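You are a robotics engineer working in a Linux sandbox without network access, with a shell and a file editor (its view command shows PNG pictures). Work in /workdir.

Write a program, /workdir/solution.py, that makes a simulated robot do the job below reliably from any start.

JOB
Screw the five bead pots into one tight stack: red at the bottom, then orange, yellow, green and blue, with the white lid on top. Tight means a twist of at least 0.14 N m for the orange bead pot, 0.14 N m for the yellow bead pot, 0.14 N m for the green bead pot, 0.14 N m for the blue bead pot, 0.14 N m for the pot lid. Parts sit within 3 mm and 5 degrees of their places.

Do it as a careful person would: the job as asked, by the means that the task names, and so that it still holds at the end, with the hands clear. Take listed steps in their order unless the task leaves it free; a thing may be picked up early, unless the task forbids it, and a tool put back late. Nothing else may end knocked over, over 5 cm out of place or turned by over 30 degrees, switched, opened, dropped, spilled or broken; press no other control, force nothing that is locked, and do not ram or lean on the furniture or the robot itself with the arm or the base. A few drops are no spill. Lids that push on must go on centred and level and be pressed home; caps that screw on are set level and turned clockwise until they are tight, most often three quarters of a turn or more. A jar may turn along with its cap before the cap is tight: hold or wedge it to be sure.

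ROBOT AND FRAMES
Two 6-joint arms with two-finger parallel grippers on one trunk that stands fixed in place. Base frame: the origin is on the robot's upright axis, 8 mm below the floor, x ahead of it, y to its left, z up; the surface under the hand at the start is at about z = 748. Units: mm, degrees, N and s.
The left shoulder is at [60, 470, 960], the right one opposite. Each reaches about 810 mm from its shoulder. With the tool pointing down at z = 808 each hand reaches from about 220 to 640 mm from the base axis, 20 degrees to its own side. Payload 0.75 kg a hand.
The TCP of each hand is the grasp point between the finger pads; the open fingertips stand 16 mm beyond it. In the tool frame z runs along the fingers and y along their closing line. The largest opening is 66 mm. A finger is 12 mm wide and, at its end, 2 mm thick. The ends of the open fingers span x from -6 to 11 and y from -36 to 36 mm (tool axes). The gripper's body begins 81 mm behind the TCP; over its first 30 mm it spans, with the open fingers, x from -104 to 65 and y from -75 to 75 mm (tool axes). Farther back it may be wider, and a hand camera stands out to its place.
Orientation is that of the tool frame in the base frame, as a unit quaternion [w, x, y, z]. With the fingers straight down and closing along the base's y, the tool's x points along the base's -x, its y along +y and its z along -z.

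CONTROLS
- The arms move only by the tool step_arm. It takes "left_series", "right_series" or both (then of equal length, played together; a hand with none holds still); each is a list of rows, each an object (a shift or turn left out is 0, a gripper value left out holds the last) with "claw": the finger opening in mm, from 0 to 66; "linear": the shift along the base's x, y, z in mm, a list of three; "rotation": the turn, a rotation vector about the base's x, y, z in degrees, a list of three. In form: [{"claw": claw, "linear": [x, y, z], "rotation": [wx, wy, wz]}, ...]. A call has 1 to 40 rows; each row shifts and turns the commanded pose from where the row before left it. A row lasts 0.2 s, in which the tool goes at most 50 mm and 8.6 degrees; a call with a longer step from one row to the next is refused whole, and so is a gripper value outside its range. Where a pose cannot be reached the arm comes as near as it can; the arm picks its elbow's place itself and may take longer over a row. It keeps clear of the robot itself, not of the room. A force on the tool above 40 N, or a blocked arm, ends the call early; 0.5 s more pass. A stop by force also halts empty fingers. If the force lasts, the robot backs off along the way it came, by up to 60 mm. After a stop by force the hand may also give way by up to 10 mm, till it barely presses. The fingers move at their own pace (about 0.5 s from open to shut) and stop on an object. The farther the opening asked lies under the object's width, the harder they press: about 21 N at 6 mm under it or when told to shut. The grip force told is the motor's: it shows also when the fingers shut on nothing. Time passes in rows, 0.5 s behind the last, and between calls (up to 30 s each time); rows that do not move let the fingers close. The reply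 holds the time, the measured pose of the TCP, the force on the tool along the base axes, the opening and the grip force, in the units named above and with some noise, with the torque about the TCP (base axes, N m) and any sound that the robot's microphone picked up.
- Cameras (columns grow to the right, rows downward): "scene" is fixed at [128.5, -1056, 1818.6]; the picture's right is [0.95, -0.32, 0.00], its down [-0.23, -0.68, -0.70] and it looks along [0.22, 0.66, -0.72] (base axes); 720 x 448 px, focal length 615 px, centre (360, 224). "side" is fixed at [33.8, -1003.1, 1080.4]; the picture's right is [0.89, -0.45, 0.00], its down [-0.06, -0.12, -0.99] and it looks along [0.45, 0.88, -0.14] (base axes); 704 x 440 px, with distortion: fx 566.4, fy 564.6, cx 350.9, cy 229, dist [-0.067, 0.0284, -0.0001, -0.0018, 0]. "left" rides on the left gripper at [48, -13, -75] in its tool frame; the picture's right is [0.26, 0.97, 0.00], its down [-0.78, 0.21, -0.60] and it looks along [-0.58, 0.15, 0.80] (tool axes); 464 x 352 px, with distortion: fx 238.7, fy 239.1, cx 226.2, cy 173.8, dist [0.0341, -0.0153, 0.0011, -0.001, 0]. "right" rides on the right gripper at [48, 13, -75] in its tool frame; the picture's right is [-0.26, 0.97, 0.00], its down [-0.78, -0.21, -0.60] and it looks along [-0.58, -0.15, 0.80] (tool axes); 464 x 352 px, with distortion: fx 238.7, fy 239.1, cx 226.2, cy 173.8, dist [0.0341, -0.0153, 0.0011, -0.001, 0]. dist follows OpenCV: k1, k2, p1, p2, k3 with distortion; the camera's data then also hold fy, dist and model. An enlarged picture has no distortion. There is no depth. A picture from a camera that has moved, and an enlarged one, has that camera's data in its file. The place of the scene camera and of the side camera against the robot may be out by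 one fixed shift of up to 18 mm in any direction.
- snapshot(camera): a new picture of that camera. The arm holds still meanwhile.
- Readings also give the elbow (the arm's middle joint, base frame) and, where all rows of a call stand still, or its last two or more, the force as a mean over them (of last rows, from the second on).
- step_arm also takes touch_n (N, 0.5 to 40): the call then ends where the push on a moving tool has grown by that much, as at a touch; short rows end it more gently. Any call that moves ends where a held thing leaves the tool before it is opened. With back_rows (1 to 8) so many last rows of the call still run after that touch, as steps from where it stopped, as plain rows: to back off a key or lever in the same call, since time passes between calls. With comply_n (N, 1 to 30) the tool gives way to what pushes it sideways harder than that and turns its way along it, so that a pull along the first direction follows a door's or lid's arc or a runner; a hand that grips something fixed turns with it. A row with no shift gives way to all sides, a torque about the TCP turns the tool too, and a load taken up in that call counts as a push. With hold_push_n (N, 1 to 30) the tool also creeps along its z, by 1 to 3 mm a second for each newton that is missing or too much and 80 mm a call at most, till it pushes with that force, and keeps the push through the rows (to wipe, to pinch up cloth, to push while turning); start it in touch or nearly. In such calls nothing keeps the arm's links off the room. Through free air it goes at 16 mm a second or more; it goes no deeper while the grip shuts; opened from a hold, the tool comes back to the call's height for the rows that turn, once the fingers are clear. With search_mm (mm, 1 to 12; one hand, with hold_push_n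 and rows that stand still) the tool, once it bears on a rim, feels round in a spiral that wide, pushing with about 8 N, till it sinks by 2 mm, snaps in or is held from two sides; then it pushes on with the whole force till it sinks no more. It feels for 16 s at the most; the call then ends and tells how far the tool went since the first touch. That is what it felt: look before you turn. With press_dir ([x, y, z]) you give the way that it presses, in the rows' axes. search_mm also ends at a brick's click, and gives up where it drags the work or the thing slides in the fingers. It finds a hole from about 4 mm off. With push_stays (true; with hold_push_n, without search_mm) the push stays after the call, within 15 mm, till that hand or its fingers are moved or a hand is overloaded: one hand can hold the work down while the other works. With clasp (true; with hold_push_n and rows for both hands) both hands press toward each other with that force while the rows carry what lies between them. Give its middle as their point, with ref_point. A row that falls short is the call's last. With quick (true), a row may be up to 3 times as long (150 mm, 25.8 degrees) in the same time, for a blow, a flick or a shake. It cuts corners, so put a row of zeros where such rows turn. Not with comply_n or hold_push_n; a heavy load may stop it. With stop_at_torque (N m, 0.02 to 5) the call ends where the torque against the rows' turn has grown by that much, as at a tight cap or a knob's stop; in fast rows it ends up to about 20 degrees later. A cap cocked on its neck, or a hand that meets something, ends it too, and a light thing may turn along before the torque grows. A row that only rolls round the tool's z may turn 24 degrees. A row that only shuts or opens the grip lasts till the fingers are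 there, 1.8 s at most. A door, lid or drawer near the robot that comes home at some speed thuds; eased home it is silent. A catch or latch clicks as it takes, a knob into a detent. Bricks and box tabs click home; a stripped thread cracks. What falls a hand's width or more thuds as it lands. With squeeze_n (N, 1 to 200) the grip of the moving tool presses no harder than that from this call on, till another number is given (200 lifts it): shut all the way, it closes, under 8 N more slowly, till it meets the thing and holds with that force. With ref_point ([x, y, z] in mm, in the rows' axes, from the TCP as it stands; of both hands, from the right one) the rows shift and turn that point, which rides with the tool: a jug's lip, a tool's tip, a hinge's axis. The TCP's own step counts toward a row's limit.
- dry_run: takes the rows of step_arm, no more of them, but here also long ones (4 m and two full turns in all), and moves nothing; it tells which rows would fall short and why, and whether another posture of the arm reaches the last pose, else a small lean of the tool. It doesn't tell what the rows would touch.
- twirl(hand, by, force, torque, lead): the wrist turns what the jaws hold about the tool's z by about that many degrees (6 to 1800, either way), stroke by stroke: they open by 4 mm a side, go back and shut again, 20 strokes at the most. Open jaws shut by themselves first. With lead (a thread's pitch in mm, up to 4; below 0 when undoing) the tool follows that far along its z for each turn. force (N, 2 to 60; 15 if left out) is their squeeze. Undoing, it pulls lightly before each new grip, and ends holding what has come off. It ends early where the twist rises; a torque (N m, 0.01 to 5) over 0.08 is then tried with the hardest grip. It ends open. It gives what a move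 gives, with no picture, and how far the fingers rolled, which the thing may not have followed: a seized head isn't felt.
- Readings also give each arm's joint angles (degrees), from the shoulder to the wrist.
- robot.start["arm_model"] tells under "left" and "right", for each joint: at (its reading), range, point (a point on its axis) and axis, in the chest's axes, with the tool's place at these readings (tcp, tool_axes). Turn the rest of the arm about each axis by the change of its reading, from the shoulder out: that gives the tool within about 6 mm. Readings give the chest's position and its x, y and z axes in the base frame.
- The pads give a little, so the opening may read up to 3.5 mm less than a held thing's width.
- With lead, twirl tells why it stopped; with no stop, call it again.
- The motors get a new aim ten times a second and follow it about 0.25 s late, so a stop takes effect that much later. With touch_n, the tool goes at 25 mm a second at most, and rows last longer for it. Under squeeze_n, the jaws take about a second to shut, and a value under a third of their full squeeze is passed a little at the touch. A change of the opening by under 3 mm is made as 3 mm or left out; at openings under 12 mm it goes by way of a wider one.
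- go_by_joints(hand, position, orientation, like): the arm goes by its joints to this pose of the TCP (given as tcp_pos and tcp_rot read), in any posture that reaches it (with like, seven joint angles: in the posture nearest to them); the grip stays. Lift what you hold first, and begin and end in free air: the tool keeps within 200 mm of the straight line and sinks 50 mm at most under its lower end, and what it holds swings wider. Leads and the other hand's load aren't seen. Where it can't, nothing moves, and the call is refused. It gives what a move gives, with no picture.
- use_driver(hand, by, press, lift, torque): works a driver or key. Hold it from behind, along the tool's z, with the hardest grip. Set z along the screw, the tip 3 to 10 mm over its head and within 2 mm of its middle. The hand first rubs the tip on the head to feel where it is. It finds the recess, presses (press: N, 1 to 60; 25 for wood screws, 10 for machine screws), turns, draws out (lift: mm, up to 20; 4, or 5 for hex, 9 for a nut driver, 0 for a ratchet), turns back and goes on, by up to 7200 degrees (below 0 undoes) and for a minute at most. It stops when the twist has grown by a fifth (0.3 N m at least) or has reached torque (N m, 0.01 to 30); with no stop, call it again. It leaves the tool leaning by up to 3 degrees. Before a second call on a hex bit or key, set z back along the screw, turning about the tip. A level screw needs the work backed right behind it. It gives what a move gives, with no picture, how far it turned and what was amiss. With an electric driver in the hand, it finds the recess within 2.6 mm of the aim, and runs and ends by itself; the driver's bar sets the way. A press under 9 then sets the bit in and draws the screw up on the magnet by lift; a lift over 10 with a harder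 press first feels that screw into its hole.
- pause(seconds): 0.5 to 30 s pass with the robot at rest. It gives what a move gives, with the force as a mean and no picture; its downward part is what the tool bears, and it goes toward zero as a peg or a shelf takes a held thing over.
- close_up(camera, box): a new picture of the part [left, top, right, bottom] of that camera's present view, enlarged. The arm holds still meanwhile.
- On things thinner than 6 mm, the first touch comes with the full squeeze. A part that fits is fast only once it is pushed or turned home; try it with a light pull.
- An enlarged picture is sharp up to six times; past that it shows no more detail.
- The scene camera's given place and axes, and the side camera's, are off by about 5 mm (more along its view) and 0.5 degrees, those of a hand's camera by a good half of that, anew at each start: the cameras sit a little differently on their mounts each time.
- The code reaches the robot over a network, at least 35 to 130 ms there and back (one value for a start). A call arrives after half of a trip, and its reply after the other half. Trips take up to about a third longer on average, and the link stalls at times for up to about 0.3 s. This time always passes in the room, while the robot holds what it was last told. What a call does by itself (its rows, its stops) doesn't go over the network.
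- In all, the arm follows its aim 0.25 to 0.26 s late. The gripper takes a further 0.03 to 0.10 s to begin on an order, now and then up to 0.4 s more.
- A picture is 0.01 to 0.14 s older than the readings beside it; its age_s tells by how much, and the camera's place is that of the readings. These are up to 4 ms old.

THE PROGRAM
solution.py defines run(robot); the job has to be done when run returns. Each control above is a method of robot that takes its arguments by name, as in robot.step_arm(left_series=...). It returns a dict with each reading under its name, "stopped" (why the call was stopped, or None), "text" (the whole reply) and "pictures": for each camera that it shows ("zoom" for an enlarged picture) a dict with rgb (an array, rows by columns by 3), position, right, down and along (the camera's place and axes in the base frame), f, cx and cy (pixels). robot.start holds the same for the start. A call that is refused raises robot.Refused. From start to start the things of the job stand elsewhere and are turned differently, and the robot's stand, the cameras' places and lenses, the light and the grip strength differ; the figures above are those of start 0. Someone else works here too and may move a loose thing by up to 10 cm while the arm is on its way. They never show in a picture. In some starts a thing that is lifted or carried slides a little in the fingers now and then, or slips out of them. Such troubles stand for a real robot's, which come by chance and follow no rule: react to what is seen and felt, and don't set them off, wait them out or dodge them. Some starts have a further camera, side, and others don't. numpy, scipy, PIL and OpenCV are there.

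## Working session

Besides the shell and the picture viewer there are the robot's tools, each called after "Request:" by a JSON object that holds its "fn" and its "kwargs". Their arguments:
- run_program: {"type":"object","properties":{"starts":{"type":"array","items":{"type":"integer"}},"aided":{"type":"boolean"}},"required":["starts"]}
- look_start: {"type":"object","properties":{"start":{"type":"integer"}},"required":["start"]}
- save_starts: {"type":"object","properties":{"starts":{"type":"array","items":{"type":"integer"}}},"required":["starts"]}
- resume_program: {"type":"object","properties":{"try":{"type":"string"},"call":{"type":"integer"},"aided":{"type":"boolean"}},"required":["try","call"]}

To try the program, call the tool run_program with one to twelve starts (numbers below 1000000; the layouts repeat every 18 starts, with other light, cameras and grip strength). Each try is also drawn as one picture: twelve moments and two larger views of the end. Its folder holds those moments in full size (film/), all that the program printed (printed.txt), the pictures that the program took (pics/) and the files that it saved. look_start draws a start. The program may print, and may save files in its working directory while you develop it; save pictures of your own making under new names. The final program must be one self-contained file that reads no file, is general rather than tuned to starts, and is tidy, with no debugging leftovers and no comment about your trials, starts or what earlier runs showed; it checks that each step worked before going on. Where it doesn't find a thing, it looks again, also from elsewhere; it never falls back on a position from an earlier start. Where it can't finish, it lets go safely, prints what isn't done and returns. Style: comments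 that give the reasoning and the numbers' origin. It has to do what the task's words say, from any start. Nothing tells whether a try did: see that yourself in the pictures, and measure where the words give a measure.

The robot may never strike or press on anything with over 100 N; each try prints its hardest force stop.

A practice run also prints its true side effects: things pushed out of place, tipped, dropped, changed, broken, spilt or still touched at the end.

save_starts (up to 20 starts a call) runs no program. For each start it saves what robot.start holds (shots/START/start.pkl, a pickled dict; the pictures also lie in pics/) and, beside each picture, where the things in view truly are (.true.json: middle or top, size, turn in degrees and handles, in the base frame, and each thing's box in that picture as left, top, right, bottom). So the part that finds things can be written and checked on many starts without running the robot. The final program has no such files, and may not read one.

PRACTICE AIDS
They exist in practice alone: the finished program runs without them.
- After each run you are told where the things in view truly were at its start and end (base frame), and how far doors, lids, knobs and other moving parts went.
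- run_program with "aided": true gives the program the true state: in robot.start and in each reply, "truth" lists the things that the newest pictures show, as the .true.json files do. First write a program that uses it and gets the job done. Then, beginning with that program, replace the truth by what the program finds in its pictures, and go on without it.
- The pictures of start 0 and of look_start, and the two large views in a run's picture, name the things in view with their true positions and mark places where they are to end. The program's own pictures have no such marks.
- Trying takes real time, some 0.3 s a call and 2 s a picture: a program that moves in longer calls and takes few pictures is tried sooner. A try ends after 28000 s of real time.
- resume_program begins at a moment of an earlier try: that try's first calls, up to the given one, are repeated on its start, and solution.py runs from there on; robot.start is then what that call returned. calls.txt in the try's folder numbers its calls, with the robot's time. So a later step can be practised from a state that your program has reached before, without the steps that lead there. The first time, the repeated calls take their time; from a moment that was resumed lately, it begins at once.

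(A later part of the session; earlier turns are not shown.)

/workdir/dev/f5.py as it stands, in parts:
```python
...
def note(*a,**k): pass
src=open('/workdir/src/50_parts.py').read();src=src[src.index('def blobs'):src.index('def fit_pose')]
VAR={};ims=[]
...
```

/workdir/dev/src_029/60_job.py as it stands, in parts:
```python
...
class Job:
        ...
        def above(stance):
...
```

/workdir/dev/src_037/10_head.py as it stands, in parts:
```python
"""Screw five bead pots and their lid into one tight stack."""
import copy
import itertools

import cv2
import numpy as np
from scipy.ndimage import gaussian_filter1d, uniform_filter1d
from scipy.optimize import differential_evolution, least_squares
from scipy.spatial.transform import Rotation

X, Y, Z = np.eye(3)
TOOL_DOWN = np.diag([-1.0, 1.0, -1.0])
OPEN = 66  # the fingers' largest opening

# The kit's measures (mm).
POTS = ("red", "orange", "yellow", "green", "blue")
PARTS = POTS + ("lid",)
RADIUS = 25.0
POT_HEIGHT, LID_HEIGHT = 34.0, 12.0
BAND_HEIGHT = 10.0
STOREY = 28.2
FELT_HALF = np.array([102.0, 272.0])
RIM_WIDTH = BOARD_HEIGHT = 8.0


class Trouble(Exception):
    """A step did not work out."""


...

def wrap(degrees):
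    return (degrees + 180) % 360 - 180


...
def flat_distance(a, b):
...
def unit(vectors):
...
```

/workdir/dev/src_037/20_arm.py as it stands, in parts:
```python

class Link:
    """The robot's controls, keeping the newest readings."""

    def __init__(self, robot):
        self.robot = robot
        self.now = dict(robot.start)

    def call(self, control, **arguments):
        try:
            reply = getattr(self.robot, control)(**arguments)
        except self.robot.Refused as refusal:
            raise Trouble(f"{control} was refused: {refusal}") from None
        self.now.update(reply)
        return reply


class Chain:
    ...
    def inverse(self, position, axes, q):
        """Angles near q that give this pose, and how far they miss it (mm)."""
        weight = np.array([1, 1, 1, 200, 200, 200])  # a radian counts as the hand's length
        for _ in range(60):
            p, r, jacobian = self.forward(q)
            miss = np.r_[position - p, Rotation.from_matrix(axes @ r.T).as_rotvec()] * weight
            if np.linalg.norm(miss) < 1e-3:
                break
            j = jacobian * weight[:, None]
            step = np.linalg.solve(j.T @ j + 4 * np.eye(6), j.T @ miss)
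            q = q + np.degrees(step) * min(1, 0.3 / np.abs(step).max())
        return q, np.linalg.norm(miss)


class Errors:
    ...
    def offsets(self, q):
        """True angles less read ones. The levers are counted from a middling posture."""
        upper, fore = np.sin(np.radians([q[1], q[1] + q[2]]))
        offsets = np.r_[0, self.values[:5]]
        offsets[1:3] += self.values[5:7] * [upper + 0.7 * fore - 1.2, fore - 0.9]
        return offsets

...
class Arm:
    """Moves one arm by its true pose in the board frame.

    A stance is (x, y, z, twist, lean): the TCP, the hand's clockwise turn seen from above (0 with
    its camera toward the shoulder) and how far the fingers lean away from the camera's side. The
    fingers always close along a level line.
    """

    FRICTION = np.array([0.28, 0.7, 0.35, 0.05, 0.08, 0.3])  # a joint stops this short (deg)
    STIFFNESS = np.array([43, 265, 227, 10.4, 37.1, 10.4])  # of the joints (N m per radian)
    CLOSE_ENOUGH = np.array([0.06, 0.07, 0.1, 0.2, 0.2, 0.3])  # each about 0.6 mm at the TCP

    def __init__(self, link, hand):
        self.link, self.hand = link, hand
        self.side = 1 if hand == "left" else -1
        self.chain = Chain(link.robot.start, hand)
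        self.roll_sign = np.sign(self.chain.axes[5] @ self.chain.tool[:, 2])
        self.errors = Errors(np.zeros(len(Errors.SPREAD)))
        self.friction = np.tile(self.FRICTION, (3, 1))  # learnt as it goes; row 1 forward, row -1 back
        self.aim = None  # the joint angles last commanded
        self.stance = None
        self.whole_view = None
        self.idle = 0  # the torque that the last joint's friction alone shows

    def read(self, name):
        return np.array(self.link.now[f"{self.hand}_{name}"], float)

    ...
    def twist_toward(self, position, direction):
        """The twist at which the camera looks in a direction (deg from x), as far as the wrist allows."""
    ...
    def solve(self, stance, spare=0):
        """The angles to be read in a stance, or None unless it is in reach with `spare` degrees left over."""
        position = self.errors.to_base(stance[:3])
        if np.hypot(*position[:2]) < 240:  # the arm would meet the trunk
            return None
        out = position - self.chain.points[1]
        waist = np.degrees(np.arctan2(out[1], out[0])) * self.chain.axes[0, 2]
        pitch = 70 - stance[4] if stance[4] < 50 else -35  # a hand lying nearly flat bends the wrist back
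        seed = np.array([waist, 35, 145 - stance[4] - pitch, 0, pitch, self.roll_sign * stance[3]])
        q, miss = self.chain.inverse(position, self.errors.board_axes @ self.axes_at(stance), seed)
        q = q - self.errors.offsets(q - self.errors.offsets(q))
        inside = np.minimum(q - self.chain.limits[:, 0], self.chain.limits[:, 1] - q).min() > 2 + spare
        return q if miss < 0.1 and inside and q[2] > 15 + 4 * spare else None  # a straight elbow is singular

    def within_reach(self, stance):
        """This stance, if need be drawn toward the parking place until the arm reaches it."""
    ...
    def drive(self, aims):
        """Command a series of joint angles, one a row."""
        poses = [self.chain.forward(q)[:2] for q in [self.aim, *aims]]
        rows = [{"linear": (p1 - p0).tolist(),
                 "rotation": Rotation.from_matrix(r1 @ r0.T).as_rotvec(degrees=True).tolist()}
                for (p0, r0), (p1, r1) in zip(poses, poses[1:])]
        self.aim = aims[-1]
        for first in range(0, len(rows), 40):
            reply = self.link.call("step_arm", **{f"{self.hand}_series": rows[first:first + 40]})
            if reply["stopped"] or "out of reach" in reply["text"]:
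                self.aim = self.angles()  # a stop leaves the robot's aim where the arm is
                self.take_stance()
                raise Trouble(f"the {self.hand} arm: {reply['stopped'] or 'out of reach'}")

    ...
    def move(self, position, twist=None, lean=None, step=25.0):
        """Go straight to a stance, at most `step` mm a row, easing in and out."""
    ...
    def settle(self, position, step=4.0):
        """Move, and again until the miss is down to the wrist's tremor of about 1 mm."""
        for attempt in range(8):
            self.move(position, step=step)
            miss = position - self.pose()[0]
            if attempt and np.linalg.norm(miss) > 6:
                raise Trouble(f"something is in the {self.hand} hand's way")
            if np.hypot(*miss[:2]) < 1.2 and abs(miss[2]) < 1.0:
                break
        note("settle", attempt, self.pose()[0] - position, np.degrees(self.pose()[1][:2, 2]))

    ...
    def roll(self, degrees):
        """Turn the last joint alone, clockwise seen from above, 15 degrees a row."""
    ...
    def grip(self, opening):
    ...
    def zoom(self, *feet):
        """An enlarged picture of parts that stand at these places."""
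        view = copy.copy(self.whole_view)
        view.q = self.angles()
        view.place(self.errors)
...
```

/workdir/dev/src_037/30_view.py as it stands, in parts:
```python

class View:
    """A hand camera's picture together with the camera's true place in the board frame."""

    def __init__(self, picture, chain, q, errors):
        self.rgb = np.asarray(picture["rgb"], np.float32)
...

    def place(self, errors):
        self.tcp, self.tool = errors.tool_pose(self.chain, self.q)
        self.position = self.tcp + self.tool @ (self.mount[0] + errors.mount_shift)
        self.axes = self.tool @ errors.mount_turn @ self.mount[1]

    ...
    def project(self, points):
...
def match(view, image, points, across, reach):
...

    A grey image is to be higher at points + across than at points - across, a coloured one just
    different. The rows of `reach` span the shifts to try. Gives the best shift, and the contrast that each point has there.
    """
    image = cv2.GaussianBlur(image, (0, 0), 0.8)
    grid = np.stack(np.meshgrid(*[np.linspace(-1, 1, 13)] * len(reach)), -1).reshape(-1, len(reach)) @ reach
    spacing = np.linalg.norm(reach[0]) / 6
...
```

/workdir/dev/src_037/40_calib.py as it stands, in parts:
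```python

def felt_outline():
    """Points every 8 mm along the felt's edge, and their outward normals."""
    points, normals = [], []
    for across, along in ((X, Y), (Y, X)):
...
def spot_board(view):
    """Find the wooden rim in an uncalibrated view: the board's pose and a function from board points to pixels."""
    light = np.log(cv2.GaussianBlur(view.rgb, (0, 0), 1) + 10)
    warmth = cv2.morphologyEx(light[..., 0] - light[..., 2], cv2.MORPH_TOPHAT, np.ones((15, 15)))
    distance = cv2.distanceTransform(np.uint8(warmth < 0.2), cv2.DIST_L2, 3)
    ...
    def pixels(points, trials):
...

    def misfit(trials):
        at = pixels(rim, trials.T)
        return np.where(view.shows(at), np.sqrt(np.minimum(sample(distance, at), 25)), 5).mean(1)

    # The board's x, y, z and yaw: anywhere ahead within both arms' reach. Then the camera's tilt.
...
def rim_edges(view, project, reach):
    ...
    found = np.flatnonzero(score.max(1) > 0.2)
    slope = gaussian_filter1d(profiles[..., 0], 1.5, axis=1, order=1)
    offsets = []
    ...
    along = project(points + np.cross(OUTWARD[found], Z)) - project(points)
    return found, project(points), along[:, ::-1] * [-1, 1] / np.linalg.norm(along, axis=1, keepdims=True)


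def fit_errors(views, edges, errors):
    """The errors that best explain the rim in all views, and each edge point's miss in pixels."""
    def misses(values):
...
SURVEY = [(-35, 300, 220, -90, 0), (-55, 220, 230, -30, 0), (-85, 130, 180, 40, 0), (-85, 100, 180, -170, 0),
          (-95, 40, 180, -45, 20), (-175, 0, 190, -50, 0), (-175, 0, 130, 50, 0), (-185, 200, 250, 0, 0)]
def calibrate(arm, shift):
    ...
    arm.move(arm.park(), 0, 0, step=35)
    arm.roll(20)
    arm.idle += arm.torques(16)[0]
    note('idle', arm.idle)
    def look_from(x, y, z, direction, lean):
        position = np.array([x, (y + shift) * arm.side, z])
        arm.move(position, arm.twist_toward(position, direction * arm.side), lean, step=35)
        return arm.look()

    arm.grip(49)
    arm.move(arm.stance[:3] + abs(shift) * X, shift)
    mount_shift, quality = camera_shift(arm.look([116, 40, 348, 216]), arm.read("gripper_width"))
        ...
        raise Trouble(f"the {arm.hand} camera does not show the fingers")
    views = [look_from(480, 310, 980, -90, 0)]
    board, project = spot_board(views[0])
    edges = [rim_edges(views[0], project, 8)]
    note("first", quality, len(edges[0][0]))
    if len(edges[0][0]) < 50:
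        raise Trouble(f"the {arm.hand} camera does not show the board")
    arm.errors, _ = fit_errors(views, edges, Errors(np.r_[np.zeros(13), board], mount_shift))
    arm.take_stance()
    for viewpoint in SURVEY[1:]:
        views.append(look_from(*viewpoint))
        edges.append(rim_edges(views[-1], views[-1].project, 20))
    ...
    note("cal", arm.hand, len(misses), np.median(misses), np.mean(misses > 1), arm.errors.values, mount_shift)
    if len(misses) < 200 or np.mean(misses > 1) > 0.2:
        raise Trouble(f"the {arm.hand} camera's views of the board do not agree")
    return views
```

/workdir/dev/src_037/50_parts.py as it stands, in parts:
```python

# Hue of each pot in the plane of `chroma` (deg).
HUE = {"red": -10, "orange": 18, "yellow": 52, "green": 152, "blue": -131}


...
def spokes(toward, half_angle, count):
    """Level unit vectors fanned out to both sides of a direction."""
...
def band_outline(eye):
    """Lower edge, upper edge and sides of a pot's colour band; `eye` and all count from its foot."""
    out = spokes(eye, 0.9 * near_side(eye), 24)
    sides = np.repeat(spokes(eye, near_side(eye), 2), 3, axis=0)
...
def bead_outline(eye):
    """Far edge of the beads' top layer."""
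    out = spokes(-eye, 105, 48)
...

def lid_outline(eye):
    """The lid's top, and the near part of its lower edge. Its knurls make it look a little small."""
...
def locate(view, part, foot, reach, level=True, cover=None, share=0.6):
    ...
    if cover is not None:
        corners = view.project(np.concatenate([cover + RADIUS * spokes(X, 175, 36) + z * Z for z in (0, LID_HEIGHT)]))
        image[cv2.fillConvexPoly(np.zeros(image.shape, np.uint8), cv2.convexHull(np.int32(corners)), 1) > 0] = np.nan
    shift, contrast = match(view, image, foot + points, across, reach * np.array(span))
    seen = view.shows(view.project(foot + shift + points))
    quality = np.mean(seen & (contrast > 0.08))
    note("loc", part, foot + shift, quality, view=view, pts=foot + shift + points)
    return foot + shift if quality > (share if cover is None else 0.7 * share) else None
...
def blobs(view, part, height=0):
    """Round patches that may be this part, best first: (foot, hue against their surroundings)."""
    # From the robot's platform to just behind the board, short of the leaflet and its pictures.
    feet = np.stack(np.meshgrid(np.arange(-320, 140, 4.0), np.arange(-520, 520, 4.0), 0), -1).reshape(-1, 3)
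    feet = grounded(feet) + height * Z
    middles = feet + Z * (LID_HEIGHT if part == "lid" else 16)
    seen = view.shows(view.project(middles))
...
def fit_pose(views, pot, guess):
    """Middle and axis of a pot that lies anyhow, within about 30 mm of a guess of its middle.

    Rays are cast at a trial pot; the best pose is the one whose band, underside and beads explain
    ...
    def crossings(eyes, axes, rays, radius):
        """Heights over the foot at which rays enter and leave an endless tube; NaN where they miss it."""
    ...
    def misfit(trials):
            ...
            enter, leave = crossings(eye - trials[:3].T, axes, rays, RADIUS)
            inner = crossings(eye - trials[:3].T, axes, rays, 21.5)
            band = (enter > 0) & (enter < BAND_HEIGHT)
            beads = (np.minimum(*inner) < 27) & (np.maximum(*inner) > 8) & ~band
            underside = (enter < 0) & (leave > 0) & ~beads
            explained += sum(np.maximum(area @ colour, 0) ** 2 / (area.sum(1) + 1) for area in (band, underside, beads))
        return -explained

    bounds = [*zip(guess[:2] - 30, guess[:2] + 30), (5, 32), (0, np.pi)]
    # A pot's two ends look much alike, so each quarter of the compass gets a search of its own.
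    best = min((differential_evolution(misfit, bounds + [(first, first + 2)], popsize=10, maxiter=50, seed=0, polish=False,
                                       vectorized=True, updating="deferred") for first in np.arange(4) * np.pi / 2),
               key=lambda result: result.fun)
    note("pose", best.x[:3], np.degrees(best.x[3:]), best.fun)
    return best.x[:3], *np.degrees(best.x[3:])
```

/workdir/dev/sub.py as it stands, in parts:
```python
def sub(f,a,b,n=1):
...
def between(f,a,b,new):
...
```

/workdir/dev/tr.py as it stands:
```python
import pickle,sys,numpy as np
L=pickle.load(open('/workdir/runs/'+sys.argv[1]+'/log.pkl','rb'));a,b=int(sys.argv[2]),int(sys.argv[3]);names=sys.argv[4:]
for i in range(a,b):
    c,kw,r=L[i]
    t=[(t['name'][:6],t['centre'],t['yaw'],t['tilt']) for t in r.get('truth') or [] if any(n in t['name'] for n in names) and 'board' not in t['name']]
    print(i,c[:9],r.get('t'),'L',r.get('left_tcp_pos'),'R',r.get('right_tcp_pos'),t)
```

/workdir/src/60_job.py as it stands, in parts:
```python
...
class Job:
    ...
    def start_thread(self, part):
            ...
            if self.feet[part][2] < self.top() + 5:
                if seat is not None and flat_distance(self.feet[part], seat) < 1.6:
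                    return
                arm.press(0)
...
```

Request:
{"fn": "run_program", "kwargs": {"starts": [18,19,20,21,22,23], "aided": true}}

```text
start 18: the program ran to its end; ended at 1427 s after 1080 calls; force stops 0; side effects: none; picture: runs/038_start18/film.png
truly, at the start (base frame, mm): red bead pot middle [514.0, 17.0, 773.0], turned -90.0 degrees; orange bead pot middle [553.0, -184.0, 773.0], turned -90.0 degrees; yellow bead pot middle [484.0, 137.0, 773.0], turned -90.0 degrees; green bead pot middle [484.0, -103.0, 773.0], turned -90.0 degrees; blue bead pot middle [555.0, 216.0, 773.0], turned -90.0 degrees; pot lid middle [574.0, -59.0, 762.0], turned -90.0 degrees; bead pot board middle [514.0, 17.0, 752.0], turned -90.0 degrees
truly, at the end (base frame, mm): red bead pot middle [325.0, -12.0, 765.0], turned 88.0 degrees; orange bead pot middle [325.0, -12.0, 793.0], turned 108.0 degrees; yellow bead pot middle [325.0, -12.0, 821.0], turned 95.0 degrees; green bead pot middle [325.0, -12.0, 849.0], turned -159.0 degrees; blue bead pot middle [325.0, -12.0, 877.0], turned 163.0 degrees; pot lid middle [325.0, -12.0, 895.0], turned -131.0 degrees
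The stack is complete and tight.

start 19: the program ran to its end; ended at 1496 s after 1176 calls; force stops 0; side effects: none; picture: runs/038_start19/film.png
truly, at the start (base frame, mm): red bead pot middle [509.0, 25.0, 767.0], turned -88.0 degrees; orange bead pot middle [557.0, -173.0, 767.0], turned -88.0 degrees; yellow bead pot middle [475.0, 144.0, 767.0], turned -88.0 degrees; green bead pot middle [484.0, -96.0, 767.0], turned -88.0 degrees; blue bead pot middle [542.0, 226.0, 767.0], turned -88.0 degrees; pot lid middle [572.0, -48.0, 756.0], turned -88.0 degrees; brass rod middle [441.0, -868.0, 809.0], turned -89.0 degrees; brass rod middle [442.0, -916.0, 809.0], turned -89.0 degrees; slate foot middle [330.0, -917.0, 763.0], turned -89.0 degrees; rod block middle [442.0, -916.0, 759.0], turned -89.0 degrees; sun catcher board middle [330.0, -917.0, 746.0], turned -89.0 degrees; brass rod middle [442.0, -964.0, 809.0], turned -89.0 degrees; bead pot board middle [509.0, 25.0, 746.0], turned -88.0 degrees
truly, at the end (base frame, mm): red bead pot middle [317.0, 2.0, 759.0], turned 147.0 degrees; orange bead pot middle [317.0, 2.0, 787.0], turned 171.0 degrees; yellow bead pot middle [317.0, 2.0, 815.0], turned 73.0 degrees; green bead pot middle [317.0, 2.0, 843.0], turned 60.0 degrees; blue bead pot middle [317.0, 2.0, 871.0], turned 141.0 degrees; pot lid middle [317.0, 2.0, 889.0], turned -126.0 degrees
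Trying again: something is in the right hand's way.
The stack is complete and tight.

start 20: the program ran to its end; ended at 1554 s after 1197 calls; force stops 0; side effects: none; picture: runs/038_start20/film.png
truly, at the start (base frame, mm): red bead pot middle [516.0, 19.0, 770.0], turned -93.0 degrees; orange bead pot middle [544.0, -183.0, 770.0], turned -93.0 degrees; yellow bead pot middle [493.0, 141.0, 770.0], turned -93.0 degrees; green bead pot middle [479.0, -99.0, 770.0], turned -93.0 degrees; blue bead pot middle [567.0, 216.0, 770.0], turned -93.0 degrees; pot lid middle [571.0, -59.0, 759.0], turned -93.0 degrees; bead pot board middle [516.0, 19.0, 749.0], turned -93.0 degrees
truly, at the end (base frame, mm): red bead pot middle [318.0, -6.0, 762.0], turned 15.0 degrees; orange bead pot middle [318.0, -6.0, 790.0], turned 38.0 degrees; yellow bead pot middle [318.0, -6.0, 818.0], turned 74.0 degrees; green bead pot middle [318.0, -6.0, 846.0], turned 126.0 degrees; blue bead pot middle [318.0, -6.0, 874.0], turned 91.0 degrees; pot lid middle [318.0, -6.0, 892.0], turned -173.0 degrees
Looking again: the right hand cannot reach [-175.    0.  190.   14.    0.].
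Looking again: the right hand cannot reach [-175.   40.  190.   15.    0.].
The stack is complete and tight.

start 21: the program ran to its end; ended at 1325 s after 1030 calls; force stops 0; side effects: none; picture: runs/038_start21/film.png
truly, at the start (base frame, mm): red bead pot middle [521.0, -3.0, 774.0], turned -94.0 degrees; orange bead pot middle [547.0, -206.0, 774.0], turned -94.0 degrees; yellow bead pot middle [500.0, 119.0, 774.0], turned -94.0 degrees; green bead pot middle [483.0, -121.0, 774.0], turned -94.0 degrees; blue bead pot middle [575.0, 193.0, 774.0], turned -94.0 degrees; pot lid middle [576.0, -82.0, 763.0], turned -94.0 degrees; bead pot board middle [521.0, -3.0, 753.0], turned -94.0 degrees
truly, at the end (base frame, mm): red bead pot middle [330.0, 0.0, 766.0], turned 74.0 degrees; orange bead pot middle [330.0, 0.0, 794.0], turned 100.0 degrees; yellow bead pot middle [330.0, 0.0, 822.0], turned 73.0 degrees; green bead pot middle [330.0, 0.0, 850.0], turned 170.0 degrees; blue bead pot middle [330.0, 0.0, 878.0], turned 116.0 degrees; pot lid middle [330.0, 0.0, 896.0], turned -148.0 degrees
The stack is complete and tight.

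start 22: the program ran to its end; ended at 1430 s after 1083 calls; force stops 0; side effects: none; picture: runs/038_start22/film.png
truly, at the start (base frame, mm): red bead pot middle [514.0, 25.0, 774.0], turned -85.0 degrees; orange bead pot middle [570.0, -171.0, 774.0], turned -85.0 degrees; yellow bead pot middle [474.0, 142.0, 774.0], turned -85.0 degrees; green bead pot middle [494.0, -97.0, 774.0], turned -85.0 degrees; blue bead pot middle [538.0, 227.0, 774.0], turned -85.0 degrees; pot lid middle [580.0, -45.0, 764.0], turned -85.0 degrees; bead pot board middle [514.0, 25.0, 754.0], turned -85.0 degrees; pot stack leaflet middle [753.0, 50.0, 882.0], turned -88.0 degrees
truly, at the end (base frame, mm): red bead pot middle [332.0, 0.0, 766.0], turned 83.0 degrees; orange bead pot middle [332.0, 0.0, 795.0], turned 110.0 degrees; yellow bead pot middle [332.0, 0.0, 823.0], turned 127.0 degrees; green bead pot middle [332.0, 0.0, 851.0], turned -168.0 degrees; blue bead pot middle [332.0, 0.0, 879.0], turned 171.0 degrees; pot lid middle [332.0, 0.0, 897.0], turned -100.0 degrees
The stack is complete and tight.

start 23: the program ran to its end; ended at 1547 s after 1168 calls; force stops 0; side effects: none; picture: runs/038_start23/film.png
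truly, at the start (base frame, mm): red bead pot middle [536.0, -22.0, 759.0], turned -91.0 degrees; orange bead pot middle [572.0, -222.0, 759.0], turned -91.0 degrees; yellow bead pot middle [508.0, 99.0, 759.0], turned -91.0 degrees; green bead pot middle [503.0, -141.0, 759.0], turned -91.0 degrees; blue bead pot middle [579.0, 177.0, 759.0], turned -91.0 degrees; pot lid middle [594.0, -98.0, 748.0], turned -91.0 degrees; brass rod middle [394.0, -906.0, 801.0], turned -94.0 degrees; brass rod middle [391.0, -954.0, 801.0], turned -94.0 degrees; slate foot middle [279.0, -946.0, 755.0], turned -94.0 degrees; rod block middle [391.0, -954.0, 751.0], turned -94.0 degrees; sun catcher board middle [279.0, -946.0, 738.0], turned -94.0 degrees; brass rod middle [388.0, -1002.0, 801.0], turned -94.0 degrees; bead pot board middle [536.0, -22.0, 738.0], turned -91.0 degrees
truly, at the end (base frame, mm): red bead pot middle [334.0, 22.0, 751.0], turned 108.0 degrees; orange bead pot middle [334.0, 22.0, 779.0], turned 105.0 degrees; yellow bead pot middle [334.0, 22.0, 807.0], turned 90.0 degrees; green bead pot middle [334.0, 22.0, 835.0], turned 175.0 degrees; blue bead pot middle [334.0, 22.0, 863.0], turned 143.0 degrees; pot lid middle [334.0, 22.0, 881.0], turned -124.0 degrees
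Trying again: the fingers missed the green pot.
The stack is complete and tight.
```

```bash
cd /workdir && python3 dev/sum.py 038; grep -B8 -A6 TROUBLE runs/038_start19/notes.txt | cut -c1-200; echo; head -20 runs/038_start20/notes.txt | cut -c1-260; echo; grep -B6 -A8 TROUBLE runs/038_start23/notes.txt | cut -c1-200
```

```text
038_start18 o n2 534/539 | y n2 533/540 | g n2 534/541 | b n2 534/539 | l n2 500/540 grip 32.8
038_start19 o n2 503/541 | y n2 530/540 | g n2 464/539 | b n2 534/539 | l n2 500/541 grip 33.4
038_start20 o n2 532/540 | y n2 533/540 | g n2 532/540 | b n2 535/541 | l n5 462/539 grip 32.6
038_start21 o n2 517/540 | y n2 533/540 | g n2 527/540 | b n2 536/540 | l n2 482/540 grip 33.1
038_start22 o n2 536/540 | y n2 536/540 | g n2 537/540 | b n2 534/540 | l n2 517/541 grip 33.3
038_start23 o n2 531/540 | y n2 532/539 | g n2 533/540 | b n2 534/540 | l n2 503/539 grip 25.0
#568 loc green [ -30.4 -119.8    0. ] 0.90
#582 settle 4 [-0.7  0.2  0.8] [-0.1  0. ]
#590 loc green [-180.9 -177.2   13.4] 0.91
#590 held green [-0.5 -0.3 22.2] 48.6 32.7
#596 loc green [-179.4  -13.6  106.2] 0.86
#596 held green [-0.9 -0.  22.6] 48.6 32.7
#596 loc yellow [-182.2  -12.    48.4] 0.83
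#596 SEAT green [-0.2  0.1  0. ] [ 2.8 -1.6 57.8] | gre 330 4 871 y91 t1 | yel 328 6 815 y-75 t0
#606 TROUBLE something is in the right hand's way
#616 pick green left 0 0
#622 loc green [-181.   -13.9   81.5] 0.91
#630 settle 1 [ 0.4  0.5 -0.8] [0. 0.]
#632 loc green [-180.6  -13.5   81.5] 0.90
#632 held green [-0.2 -0.1 25.2] 48.6 33.2
#632 loc yellow [-180.6  -13.6   48.4] 0.89

#21 idle 0.03
#29 first 1.00 146
#51 cal left 678 0.19 0.01 [ -0.3   0.2   1.7   0.6   3.9   0.1  -0.6  -0.1  -0.2  -0.3  -0.1  -0.1   0.1 509.3  13.3 754.5  -3.9] [-1.3 -3.3  2.3]
#51 parts [-1.9  7.4  0. ] [  37.5 -189.5    0. ] [-31.2 124.    0. ] [ -32.  -113.5    0. ] [ 38.9 201.5   0. ] [ 58.7 -77.3   0. ] -12.44 12.73 46.08 148.14 -128.56 -141.74
#72 idle 0.04
#80 first 1.00 140
#112 idle 0.04
#120 first 1.00 142
#152 idle 0.04
#160 first 1.00 140
#182 cal right 689 0.18 0.01 [ -0.3   0.4   0.7   0.2   0.7  -0.1  -1.9  -0.9   0.   -0.1  -0.    0.1  -0.  513.3  22.3 754.4  -3. ] [0.6 2.3 2.2]
#182 pick red left 0 15
#189 loc red [-0.   0.6  0. ] 0.95
#199 settle 2 [-0.1 -0.   0.8] [11.  -9.7]
#207 loc red [-173.9  -28.5   10. ] 0.94
#207 held red [ 3.9  0.  23.4] 48.6 32.6
#217 pick red right 0 0
#226 loc red [-173.6  -35.1   -8. ] 0.87
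#226 pick red right 0 0
#233 loc red [-173.1  -34.9  -10.3] 0.93

#433 MEASURE yellow [ 0.   0.  28.2] | yel 334 14 807 y-174 t0 | ora 334 14 779 y-166 t0 | red 334 14 751 y-170 t0
#433 pick yellow right 0 0
#443 loc yellow [-202.6   31.1   46.9] 0.93
#443 pick green right 0 0
#450 loc green [ -31.  -121.4    0. ] 0.87
#458 settle 1 [ 0.  -0.5 -0.2] [-0.  -0.2]
#459 TROUBLE the fingers missed the green pot
#459 LOST green [ -30.9 -121.4   -0. ]
#463 pick yellow right 0 0
#470 loc yellow [-202.4   31.    47. ] 0.93
#470 pick green right 0 0
#477 loc green [ -25.1 -111.     0. ] 0.10
#478 sight green [ -1.6 -62.8   0. ] 139.22
#478 pick green right 0 10
#485 loc green [  1.6 -60.3   0. ] 0.94
```

View /workdir/runs/038_start20/film.png

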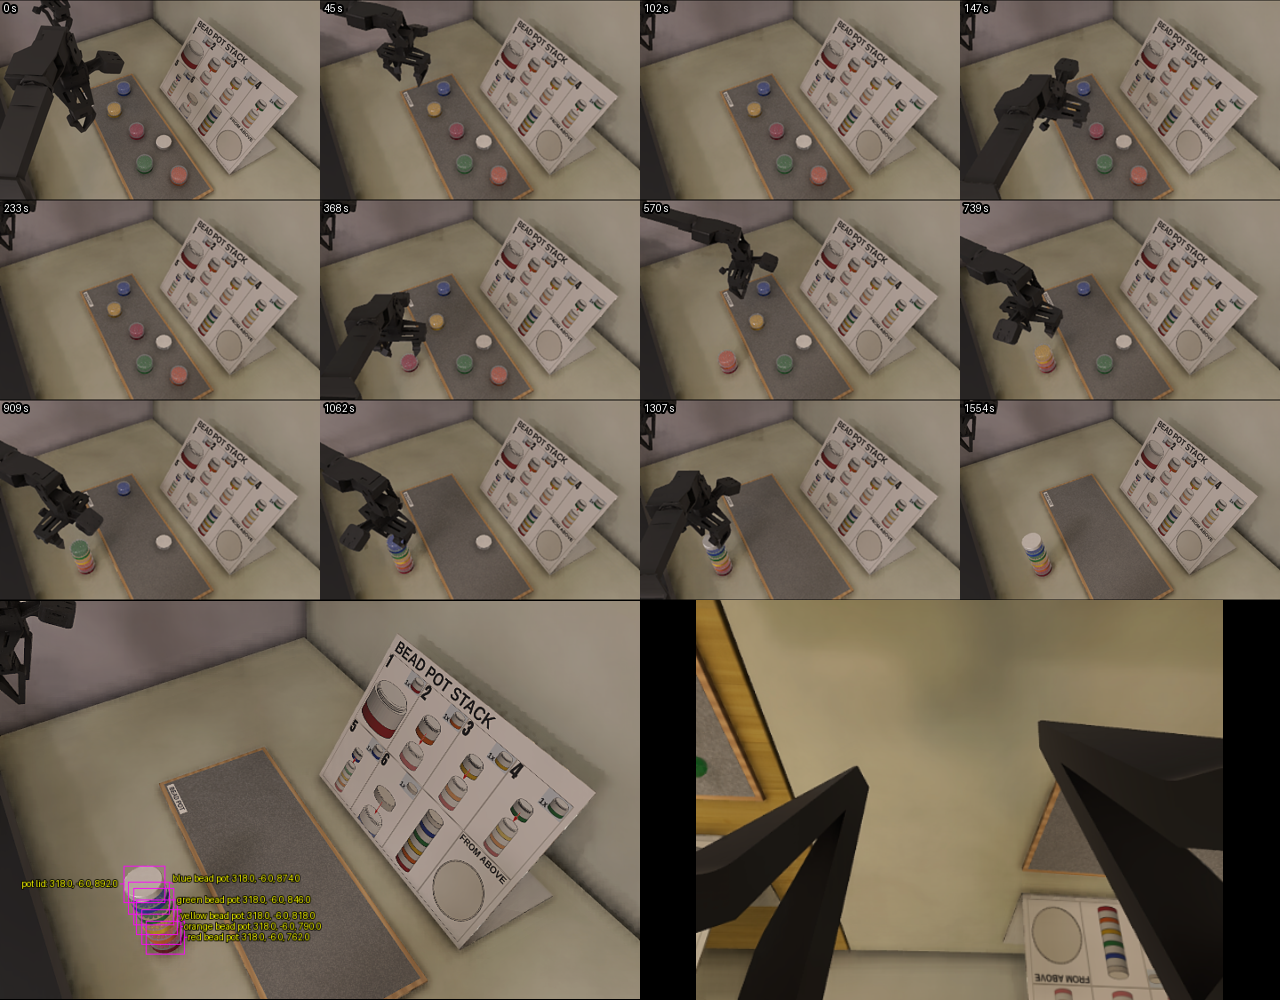

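```bash
cd /workdir && python3 dev/tr.py 038_start19 594 616 green | cut -c1-220; grep -n "SEAT lid\|held lid\|settle" runs/038_start20/notes.txt | tail -32 | cut -c1-200; python3 dev/p2.py 038 | cut -c1-250
```

```text
594 step_arm 771.5 L [282.6, 404.5, 978.6] R [327.8, 8.6, 880.3] [('green ', [331.0, 5.0, 871.0], 91.0, 1)]
595 go_by_joi 772.3 L [282.6, 404.5, 978.6] R [327.3, 7.4, 880.5] [('green ', [330.0, 4.0, 871.0], 91.0, 1)]
596 close_up None L None R None [('green ', [330.0, 4.0, 871.0], 91.0, 1)]
597 step_arm 775.0 L [282.6, 404.5, 978.6] R [325.9, 8.0, 862.0] [('green ', [329.0, 5.0, 853.0], 91.0, 1)]
598 go_by_joi 775.8 L [282.6, 404.5, 978.6] R [324.4, 6.2, 861.6] [('green ', [327.0, 3.0, 853.0], 91.0, 1)]
599 step_arm 776.9 L [282.6, 404.5, 978.6] R [325.8, 8.7, 867.2] [('green ', [329.0, 6.0, 858.0], 91.0, 1)]
600 go_by_joi 777.7 L [282.6, 404.5, 978.6] R [326.9, 9.7, 865.4] [('green ', [329.0, 7.0, 856.0], 91.0, 1)]
601 step_arm 778.9 L [282.6, 404.5, 978.6] R [324.5, 6.6, 859.4] [('green ', [327.0, 3.0, 850.0], 91.0, 1)]
602 go_by_joi 779.7 L [282.6, 404.5, 978.6] R [325.3, 7.3, 858.2] [('green ', [328.0, 4.0, 849.0], 92.0, 1)]
603 step_arm 780.8 L [282.6, 404.5, 978.6] R [325.2, 9.4, 861.9] [('green ', [328.0, 7.0, 853.0], 92.0, 1)]
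604 go_by_joi 781.6 L [282.6, 404.5, 978.6] R [324.4, 8.6, 858.1] [('green ', [327.0, 5.0, 849.0], 92.0, 1)]
605 step_arm 782.8 L [282.6, 404.5, 978.6] R [323.7, 6.7, 858.3] [('green ', [326.0, 4.0, 849.0], 92.0, 1)]
606 go_by_joi 783.5 L [282.6, 404.5, 978.6] R [323.5, 6.4, 858.0] [('green ', [326.0, 3.0, 849.0], 92.0, 1)]
607 step_arm 784.8 L [282.6, 404.5, 978.6] R [324.2, 6.8, 858.8] [('green ', [327.0, 4.0, 849.0], 92.0, 1)]
608 go_by_joi 785.6 L [282.6, 404.5, 978.6] R [323.8, 7.6, 858.5] [('green ', [327.0, 5.0, 849.0], 92.0, 1)]
609 step_arm 787.0 L [282.6, 404.5, 978.6] R [324.3, 8.3, 857.2] [('green ', [327.0, 5.0, 848.0], 92.0, 1)]
610 go_by_joi 787.7 L [282.6, 404.5, 978.6] R [324.4, 8.4, 857.2] [('green ', [327.0, 5.0, 848.0], 92.0, 1)]
611 step_arm 789.9 L [282.6, 404.5, 978.6] R [324.6, 8.2, 857.1] [('green ', [327.0, 5.0, 848.0], 92.0, 1)]
612 go_by_joi 790.8 L [282.6, 404.5, 978.6] R [325.0, 8.8, 857.5] [('green ', [328.0, 6.0, 848.0], 92.0, 1)]
613 step_arm 792.4 L [282.6, 404.5, 978.6] R [325.2, 8.9, 857.5] [('green ', [328.0, 6.0, 848.0], 92.0, 1)]
614 step_arm 793.4 L [282.6, 404.5, 978.6] R [325.3, 9.2, 857.6] [('green ', [329.0, 5.0, 848.0], 92.0, 0)]
615 step_arm 796.0 L [282.6, 404.5, 978.6] R [336.8, 17.8, 900.9] [('green ', [329.0, 5.0, 848.0], 92.0, 0)]
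109:#582 settle 5 [ 0.2 -1.   0.2] [ 0.2 -0. ]
116:#604 settle 1 [-0.1  0.4 -0.6] [0.2 0.2]
135:#679 settle 2 [-0.2  0.1 -1. ] [0. 0.]
142:#695 settle 0 [-0.3 -0.3 -0.9] [0.  0.3]
149:#719 settle 2 [0.3 0.1 0.9] [ 0.2 -0.1]
173:#829 settle 2 [ 0.4 -0.4  0.7] [14.5 12.9]
175:#837 held lid [ 2.4  0.  21.2] 48.4 33.5
180:#869 settle 1 [-0.6 -0.5 -0.3] [-0.3 -0.2]
182:#877 held lid [ 0.4  0.3 19.2] 48.6 32.6
184:#883 held lid [-0.7 -0.3 20.8] 48.6 32.6
186:#883 SEAT lid [0.4 0.1 0. ] [-0.1  1.8 58.8] | lid 330 2 926 y89 t1 | blu 328 -1 875 y174 t0
187:#885 settle 0 [-1.1 -0.4 -0.8] [-0.1  0.2]
189:#890 held lid [-1.3 -0.4 21.1] 48.6 33.2
191:#890 SEAT lid [-0.7 -0.3  0. ] [-1.4 -0.8 28.8] | lid 327 0 897 y89 t1 | blu 327 0 875 y175 t0
192:#907 settle 6 [-0.3 -0.2 -0.4] [0.1 0.1]
194:#912 held lid [-1.4 -0.3 21.1] 48.6 33.0
196:#912 SEAT lid [ 0.  -1.4  0. ] [-1.5 -0.9 28.9] | lid 327 -2 897 y89 t0 | blu 327 -1 875 y175 t0
197:#921 settle 2 [-0.7 -0.8 -0.9] [-0.1 -0.1]
199:#926 held lid [-1.3 -0.5 21. ] 48.6 33.1
201:#926 SEAT lid [-2.8  0.3  0. ] [ 1.6 -2.8 29.4] | lid 327 -3 897 y89 t1 | blu 324 -1 875 y175 t0
202:#937 settle 3 [-0.3  0.1 -0.6] [0.1 0.1]
204:#942 held lid [-1.1 -0.4 20.8] 48.6 33.1
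206:#942 SEAT lid [ 0.4 -1.4  0. ] [-1.3 -0.8 29. ] | lid 325 -3 897 y89 t0 | blu 325 -2 875 y174 t0
210:#971 settle 7 [-0.5 -1.2  0.3] [ 0.  -0.2]
212:#973 held lid [ 0.  -0.2 23.2] 48.4 33.2
214:#974 held lid [ 0.2 -0.1 23.1] 48.4 33.2
216:#974 SEAT lid [ 0.2 -1.2  0. ] [-1.4 -0.7 26.5] | lid 322 -3 894 y130 t0 | blu 322 -3 875 y135 t0
222:#996 settle 0 [-0.6  1.  -0.5] [ -0.2 -48.9]
225:#1003 settle 1 [-0.2  0.4  0.3] [ -0.1 -49.1]
230:#1013 settle 0 [-1.1 -0.5 -0.6] [-0.2 -0.1]
239:#1057 settle 0 [-0.4  0.9 -0.1] [-0.1 -0.2]
259:#1171 settle 2 [ 0.3 -0.5  0.3] [-0.1 -0.1]
038_start18 (1.5,21.2) 
    a500 3/31 4/13 14/16 19/29 22/14 22/29 23/13 22/12 20/28 20/31 24/15 22/25 22/28 
    a536 23/20 44/33 76/17 
    a540 53/20
038_start19 (0.3,22.3) 
    a500 2/20 6/9 17/14 16/15 23/16 23/15 24/18 21/16 24/18 24/10 23/16 22/21 23/14 
    a541 24/18 64/1 
    a541 56/4
038_start20 (0.2,23.1) 
    a462 3/7 4/15 2/15 4/16 4/13 
    a513 4/9 17/16 19/10 24/20 24/20 26/20 24/22 25/21 25/21 25/24 26/22 24/13 23/9 25/3 25/11 43/9 
    a540 68/9
038_start21 (1.8,23.2) 
    a482 11/36 9/20 11/5 9/7 9/25 10/19 12/19 18/19 19/21 23/16 24/16 24/17 29/3 32/14 30/13 
    a536 29/20 30/26 30/20 32/16 31/27 32/6 33/4 87/12
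038_start22 (-0.6,21.8) 
    a517 9/12 15/24 20/39 18/10 23/14 23/18 23/8 24/7 23/9 25/16 57/7 
    a541 79/11
038_start23 (-0.,22.) 
    a503 2/10 9/8 12/9 18/1 20/9 22/10 25/9 24/2 24/8 23/14 23/13 24/6 24/10 25/7 23/11 
    a538 23/15 47/4 
    a539 53/8
```

```bash
cd /workdir && cat > dev/seat2.py <<'EOF'
import re,sys,glob,pickle,numpy as np
rows=[]
for d in sum([sorted(glob.glob('/workdir/runs/'+a+'*')) for a in sys.argv[1:]],[]):
    try: L=pickle.load(open(d+'/log.pkl','rb'))
    except Exception: continue
    T={};H=[]
    for c,kw,r in L:
        for t in r.get('truth') or []:
            if 'pot' in t['name'] and 'board' not in t['name'] and 'leaf' not in t['name']: T[t['name'].replace('pot ','').split()[0]]=t
        H.append(dict(T))
    P=['red','orange','yellow','green','blue','lid']
    for l in open(d+'/notes.txt'):
        w=l.split()
        if w[1]!='SEAT' or w[3]=='None': continue
        v=np.array(re.findall(r'\[([^\]]*)\]',l)[1].split(),float);p=w[2];k=int(w[0][1:])
        if v[2]>40: continue
        b=P[P.index(p)-1];t=np.subtract(H[k][p]['centre'],H[k][b]['centre'])
        rows.append((p=='lid',np.hypot(*t[:2]),np.hypot(*v[:2]),t[2],v[2],d[14:],k))
for lid in (0,1):
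    R=[r for r in rows if r[0]==lid]
    ok=[r for r in R if r[1]<1.2]
    print('lid' if lid else 'pot',len(R),'seated',len(ok),np.round(np.percentile([r[2] for r in ok],[50,75,90,97,100]),2))
    for r in sorted(R,key=lambda r:r[1]):
        if r[1]>=1.2: print('   true %.1f meas %.1f dz %.1f %.1f %s %d'%r[1:])
EOF
python3 dev/seat2.py 033 034 035 036 037 038
```

```text
pot 167 seated 162 [0.22 0.41 0.63 0.78 0.86]
   true 1.4 meas 0.4 dz 32.0 35.0 035_start14 202
   true 1.4 meas 0.5 dz 33.0 30.8 035_start2 514
   true 1.4 meas 0.9 dz 33.0 32.3 035_start6 572
   true 1.4 meas 0.1 dz 32.0 32.6 037_start11 1274
   true 1.4 meas 0.4 dz 32.0 34.7 038_start19 197
lid 55 seated 54 [0.57 0.75 1.11 1.58 1.75]
   true 3.6 meas 3.2 dz 22.0 29.4 038_start20 926
```

```bash
cd /workdir && python3 - <<'EOF'
exec(open('/workdir/dev/sub.py').read())
# --- fixes
sub('40_calib.py','''        arm.move(position, arm.twist_toward(position, direction * arm.side), lean, step=35)
''','''        twist = arm.twist_toward(position, direction * arm.side)
        arm.move(arm.within_reach(np.r_[position, twist, lean])[:3], twist, lean, step=35)
''')
sub('60_job.py','''                if seat is not None and flat_distance(self.feet[part], seat) < 1.6:
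''','''                # The limits allow for the error of sight, which is larger on the lid's faint outline.
                if seat is not None and flat_distance(self.feet[part], seat) < (2.1 if part == "lid" else 1.6):
''')

# --- head
between('10_head.py','"""Screw five','import copy','''"""Screw five bead pots and their lid into one tight stack.

1. The hands lie millimetres and degrees from their readings, and a thread catches only within
   2 mm. So each arm first calibrates itself on the edge of the board's felt, seen from eight sides.
2. The red pot is stood on the table where both hands reach it from straight above.
3. Each further part is found by its colour, gripped, seen in the fingers, set level on the stack,
   seen to be centred, and screwed down clockwise while the hand presses the stack on the table.
4. The table's friction cannot prove a thread tight. So at last the other hand holds the red pot
   and the lid is turned to its stop: that twist passes through all five threads.

A step that fails raises Trouble; the hand is then emptied, and the part is looked for afresh.
Units are mm, degrees, N and N m. Places are in the board's frame unless said otherwise: origin in
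the middle of the felt, x away from the robot, z up. A part's "foot" is the middle of its underside.
"""
''')
between('10_head.py',"# The kit's measures","class Trouble",'''POTS = ("red", "orange", "yellow", "green", "blue")
PARTS = POTS + ("lid",)

# The kit's shape, as measured in the hand cameras' pictures.
RADIUS = 25.0  # of pots and lid
POT_HEIGHT, LID_HEIGHT = 34.0, 12.0
BAND_HEIGHT = 10.0  # of the coloured ring round a pot's foot
STOREY = 28.2  # from foot to foot when screwed home
FELT_HALF = np.array([102.0, 272.0])
RIM_WIDTH = BOARD_HEIGHT = 8.0  # of the wood that shows round the felt


''')
sub('10_head.py','''def wrap(degrees):
''','''def wrap(degrees):
    """The same angle between -180 and 180."""
''')

# --- arm
sub('20_arm.py','''

class Link:''','''

# --------------------------------------------------------------------------------------------- the arms

class Link:''')
sub('20_arm.py','''            step = np.linalg.solve(j.T @ j + 4 * np.eye(6), j.T @ miss)
''','''            step = np.linalg.solve(j.T @ j + 4 * np.eye(6), j.T @ miss)  # damped, for poses out of reach
''')
sub('20_arm.py','''        """True angles less read ones. The levers are counted from a middling posture."""
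''','''        """True angles less read ones. The weight's levers are counted from a middling posture."""
''')
sub('20_arm.py','''    fingers always close along a level line.
    """

    FRICTION''','''    fingers always close along a level line.

    The joints are soft and stick, so each is aimed past its goal by its sag and its friction.
    """

    # The robot's own figures, from how far the joints' readings trail their commands.
    FRICTION''')
sub('20_arm.py','''        self.whole_view = None
''','''        self.whole_view = None  # the last picture that was not enlarged
''')
sub('20_arm.py','''    def read(self, name):
        return np.array(self.link.now[f"{self.hand}_{name}"], float)''','''    def read(self, reading):
        return np.array(self.link.now[f"{self.hand}_{reading}"], float)''')
sub('20_arm.py','''        q = q - self.errors.offsets(q - self.errors.offsets(q))
''','''        q = q - self.errors.offsets(q - self.errors.offsets(q))  # from true angles back to read ones
''')
sub('20_arm.py','''        for first in range(0, len(rows), 40):
''','''        for first in range(0, len(rows), 40):  # the most that a call takes
''')
sub('20_arm.py','''            if attempt and np.linalg.norm(miss) > 6:
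''','''            if attempt and np.linalg.norm(miss) > 8:  # more than sticking joints explain
''')
sub('20_arm.py','''        """An enlarged picture of parts that stand at these places."""
''','''        """An enlarged picture of parts that stand at these places, with 7 mm to spare round them."""
''')

# --- view
sub('30_view.py','''

class View:''','''

# ------------------------------------------------------------------------------------------ the cameras

class View:''')
sub('30_view.py','''    def place(self, errors):
''','''    def place(self, errors):
        """Work out where hand and camera truly were, given the arm's errors."""
''')
between('30_view.py','    A grey image is to be higher','    image = cv2.GaussianBlur','''    A grey image is to be higher at points + across than at points - across, a coloured one just
    different; pixels that are NaN do not count. The rows of `reach` span the shifts to try, on a
    grid that is refined down to 0.1 mm. Gives the best shift and each point's contrast there.
    """
''')

# --- calibration
sub('40_calib.py','''

def felt_outline''','''

# ------------------------------------------------------------------------------------------ calibration

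def felt_outline''')
sub('40_calib.py','''    """Find the wooden rim in an uncalibrated view: the board's pose and a function from board points to pixels."""
    light = np.log(cv2.GaussianBlur(view.rgb, (0, 0), 1) + 10)
''','''    """Find the board in an uncalibrated view: its pose, and a function from its points to pixels."""
    # The rim is a strip under 15 pixels wide whose red outweighs its blue a fifth more than beside it.
    light = np.log(cv2.GaussianBlur(view.rgb, (0, 0), 1) + 10)
''')
sub('40_calib.py','''    def misfit(trials):
        at = pixels(rim, trials.T)
''','''    def misfit(trials):
        """Capped, as the fingers hide some of the rim."""
        at = pixels(rim, trials.T)
''')
sub('40_calib.py','''    slope = gaussian_filter1d(''','''    # The edge itself is where red rises most steeply; a parabola places it between the samples.
    slope = gaussian_filter1d(''')
sub('40_calib.py','''    return found, project(points), along[:, ::-1] * [-1, 1] / np.linalg.norm(along, axis=1, keepdims=True)''','''    return found, project(points), unit(along)[:, ::-1] * [-1, 1]''')
sub('40_calib.py','''    arm.roll(20)
    arm.idle''','''    arm.roll(20)  # in free air, the way that screwing goes
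    arm.idle''')
sub('40_calib.py','''    arm.grip(49)
''','''    arm.grip(49)  # as on a pot; the box below then holds both fingertips
''')
sub('40_calib.py','''    views = [look_from(480, 310, 980, -90, 0)]
''','''    views = [look_from(480, 310, 980, -90, 0)]  # across all that lies ahead of the robot
''')
sub('40_calib.py','''    if len(edges[0][0]) < 50:
''','''    if len(edges[0][0]) < 50:  # over a quarter of the outline
''')
sub('40_calib.py','''    for viewpoint in SURVEY[1:]:
''','''    for viewpoint in SURVEY[1:]:  # each fit tells where to look for the rim in the next view
''')
sub('40_calib.py','''    if len(misses) < 200 or np.mean(misses > 1) > 0.2:
''','''    if len(misses) < 200 or np.mean(misses > 1) > 0.2:  # a true edge is good to a fraction of a pixel
''')

# --- parts
sub('50_parts.py','''

# Hue of each pot''','''

# ------------------------------------------------------------------------------------- seeing the parts

# Hue of each pot''')
sub('50_parts.py','''    """Lower edge, upper edge and sides of a pot's colour band; `eye` and all count from its foot."""
''','''    """Lower edge, upper edge and sides of a pot's colour band, for `match`; all counts from its foot."""
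''')
between('50_parts.py','''    """Far edge of the beads' top layer."""''','def lid_outline','''    """Far edge of the beads' top layer: a ring of 4.8 mm beads along the wall, 25 mm up."""
    out = spokes(-eye, 105, 48)
    middles = 19.25 * out + 25 * Z
    off = unit(np.cross(np.cross(Z, out), eye - middles))
    return middles + 2.4 * off, -1.8 * off


''')
sub('50_parts.py','''        corners = view.project(np.concatenate([cover + RADIUS * spokes(X, 175, 36) + z * Z for z in (0, LID_HEIGHT)]))
        image[cv2.fillConvexPoly(np.zeros(image.shape, np.uint8), cv2.convexHull(np.int32(corners)), 1) > 0] = np.nan
''','''        wall = np.concatenate([cover + RADIUS * spokes(X, 175, 36) + z * Z for z in (0, LID_HEIGHT)])
        hidden = cv2.convexHull(np.int32(view.project(wall)))
        image[cv2.fillConvexPoly(np.zeros(image.shape, np.uint8), hidden, 1) > 0] = np.nan
''')
sub('50_parts.py','''    quality = np.mean(seen & (contrast > 0.08))
''','''    quality = np.mean(seen & (contrast > 0.08))  # a step of 8 % stands out of the cameras' grain
''')
sub('50_parts.py','''    """Round patches that may be this part, best first: (foot, hue against their surroundings)."""
''','''    """Round patches that may be this part, best first: (foot, hue against their surroundings).

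    Each place is scored by how far a disc within the part's outline exceeds a ring outside it.
    """
''')
sub('50_parts.py','''    return found



def fit_pose''','''    return found


def fit_pose''')
sub('50_parts.py','''    """Middle and axis of a pot that lies anyhow, within about 30 mm of a guess of its middle.
''','''    """Middle, tilt and direction of tilt of a fallen pot, within about 30 mm of a guess of its middle.
''')
sub('50_parts.py','''            inner = crossings(eye - trials[:3].T, axes, rays, 21.5)
''','''            inner = crossings(eye - trials[:3].T, axes, rays, 21.5)  # the beads fill it from 8 to 27 mm up
''')
sub('50_parts.py','''            explained += sum(np.maximum(area @ colour, 0) ** 2 / (area.sum(1) + 1) for area in (band, underside, beads))
''','''            explained += sum(np.maximum(area @ colour, 0) ** 2 / (area.sum(1) + 1)
                             for area in (band, underside, beads))
''')
between('50_parts.py','    best = min((differential_evolution(misfit, bounds + ','    note("pose"','''    best = min((differential_evolution(misfit, bounds + [(first, first + 2)], popsize=10, maxiter=50, seed=0,
                                       polish=False, vectorized=True, updating="deferred")
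                for first in np.arange(4) * np.pi / 2), key=lambda result: result.fun)
''')
EOF
awk 'length>116 {print FILENAME": "FNR": "length}' src/*.py; python3 -m pyflakes --version; python3 -m pycodestyle --version
```

```text
src/30_view.py: 50: 124
src/30_view.py: 59: 117
src/50_parts.py: 67: 118
src/50_parts.py: 68: 117
src/50_parts.py: 152: 120
src/50_parts.py: 157: 123
src/60_job.py: 8: 118
src/60_job.py: 223: 121
src/60_job.py: 255: 118
src/60_job.py: 280: 121
src/60_job.py: 330: 152
src/60_job.py: 425: 118
src/60_job.py: 578: 118Traceback (most recent call last):
  File "<stdin>", line 47, in <module>
  File "<string>", line 3, in sub
AssertionError: ('/workdir/src/20_arm.py', '\n\nclass Link:')
python3.13: No module named pyflakes
python3.13: No module named pycodestyle
```

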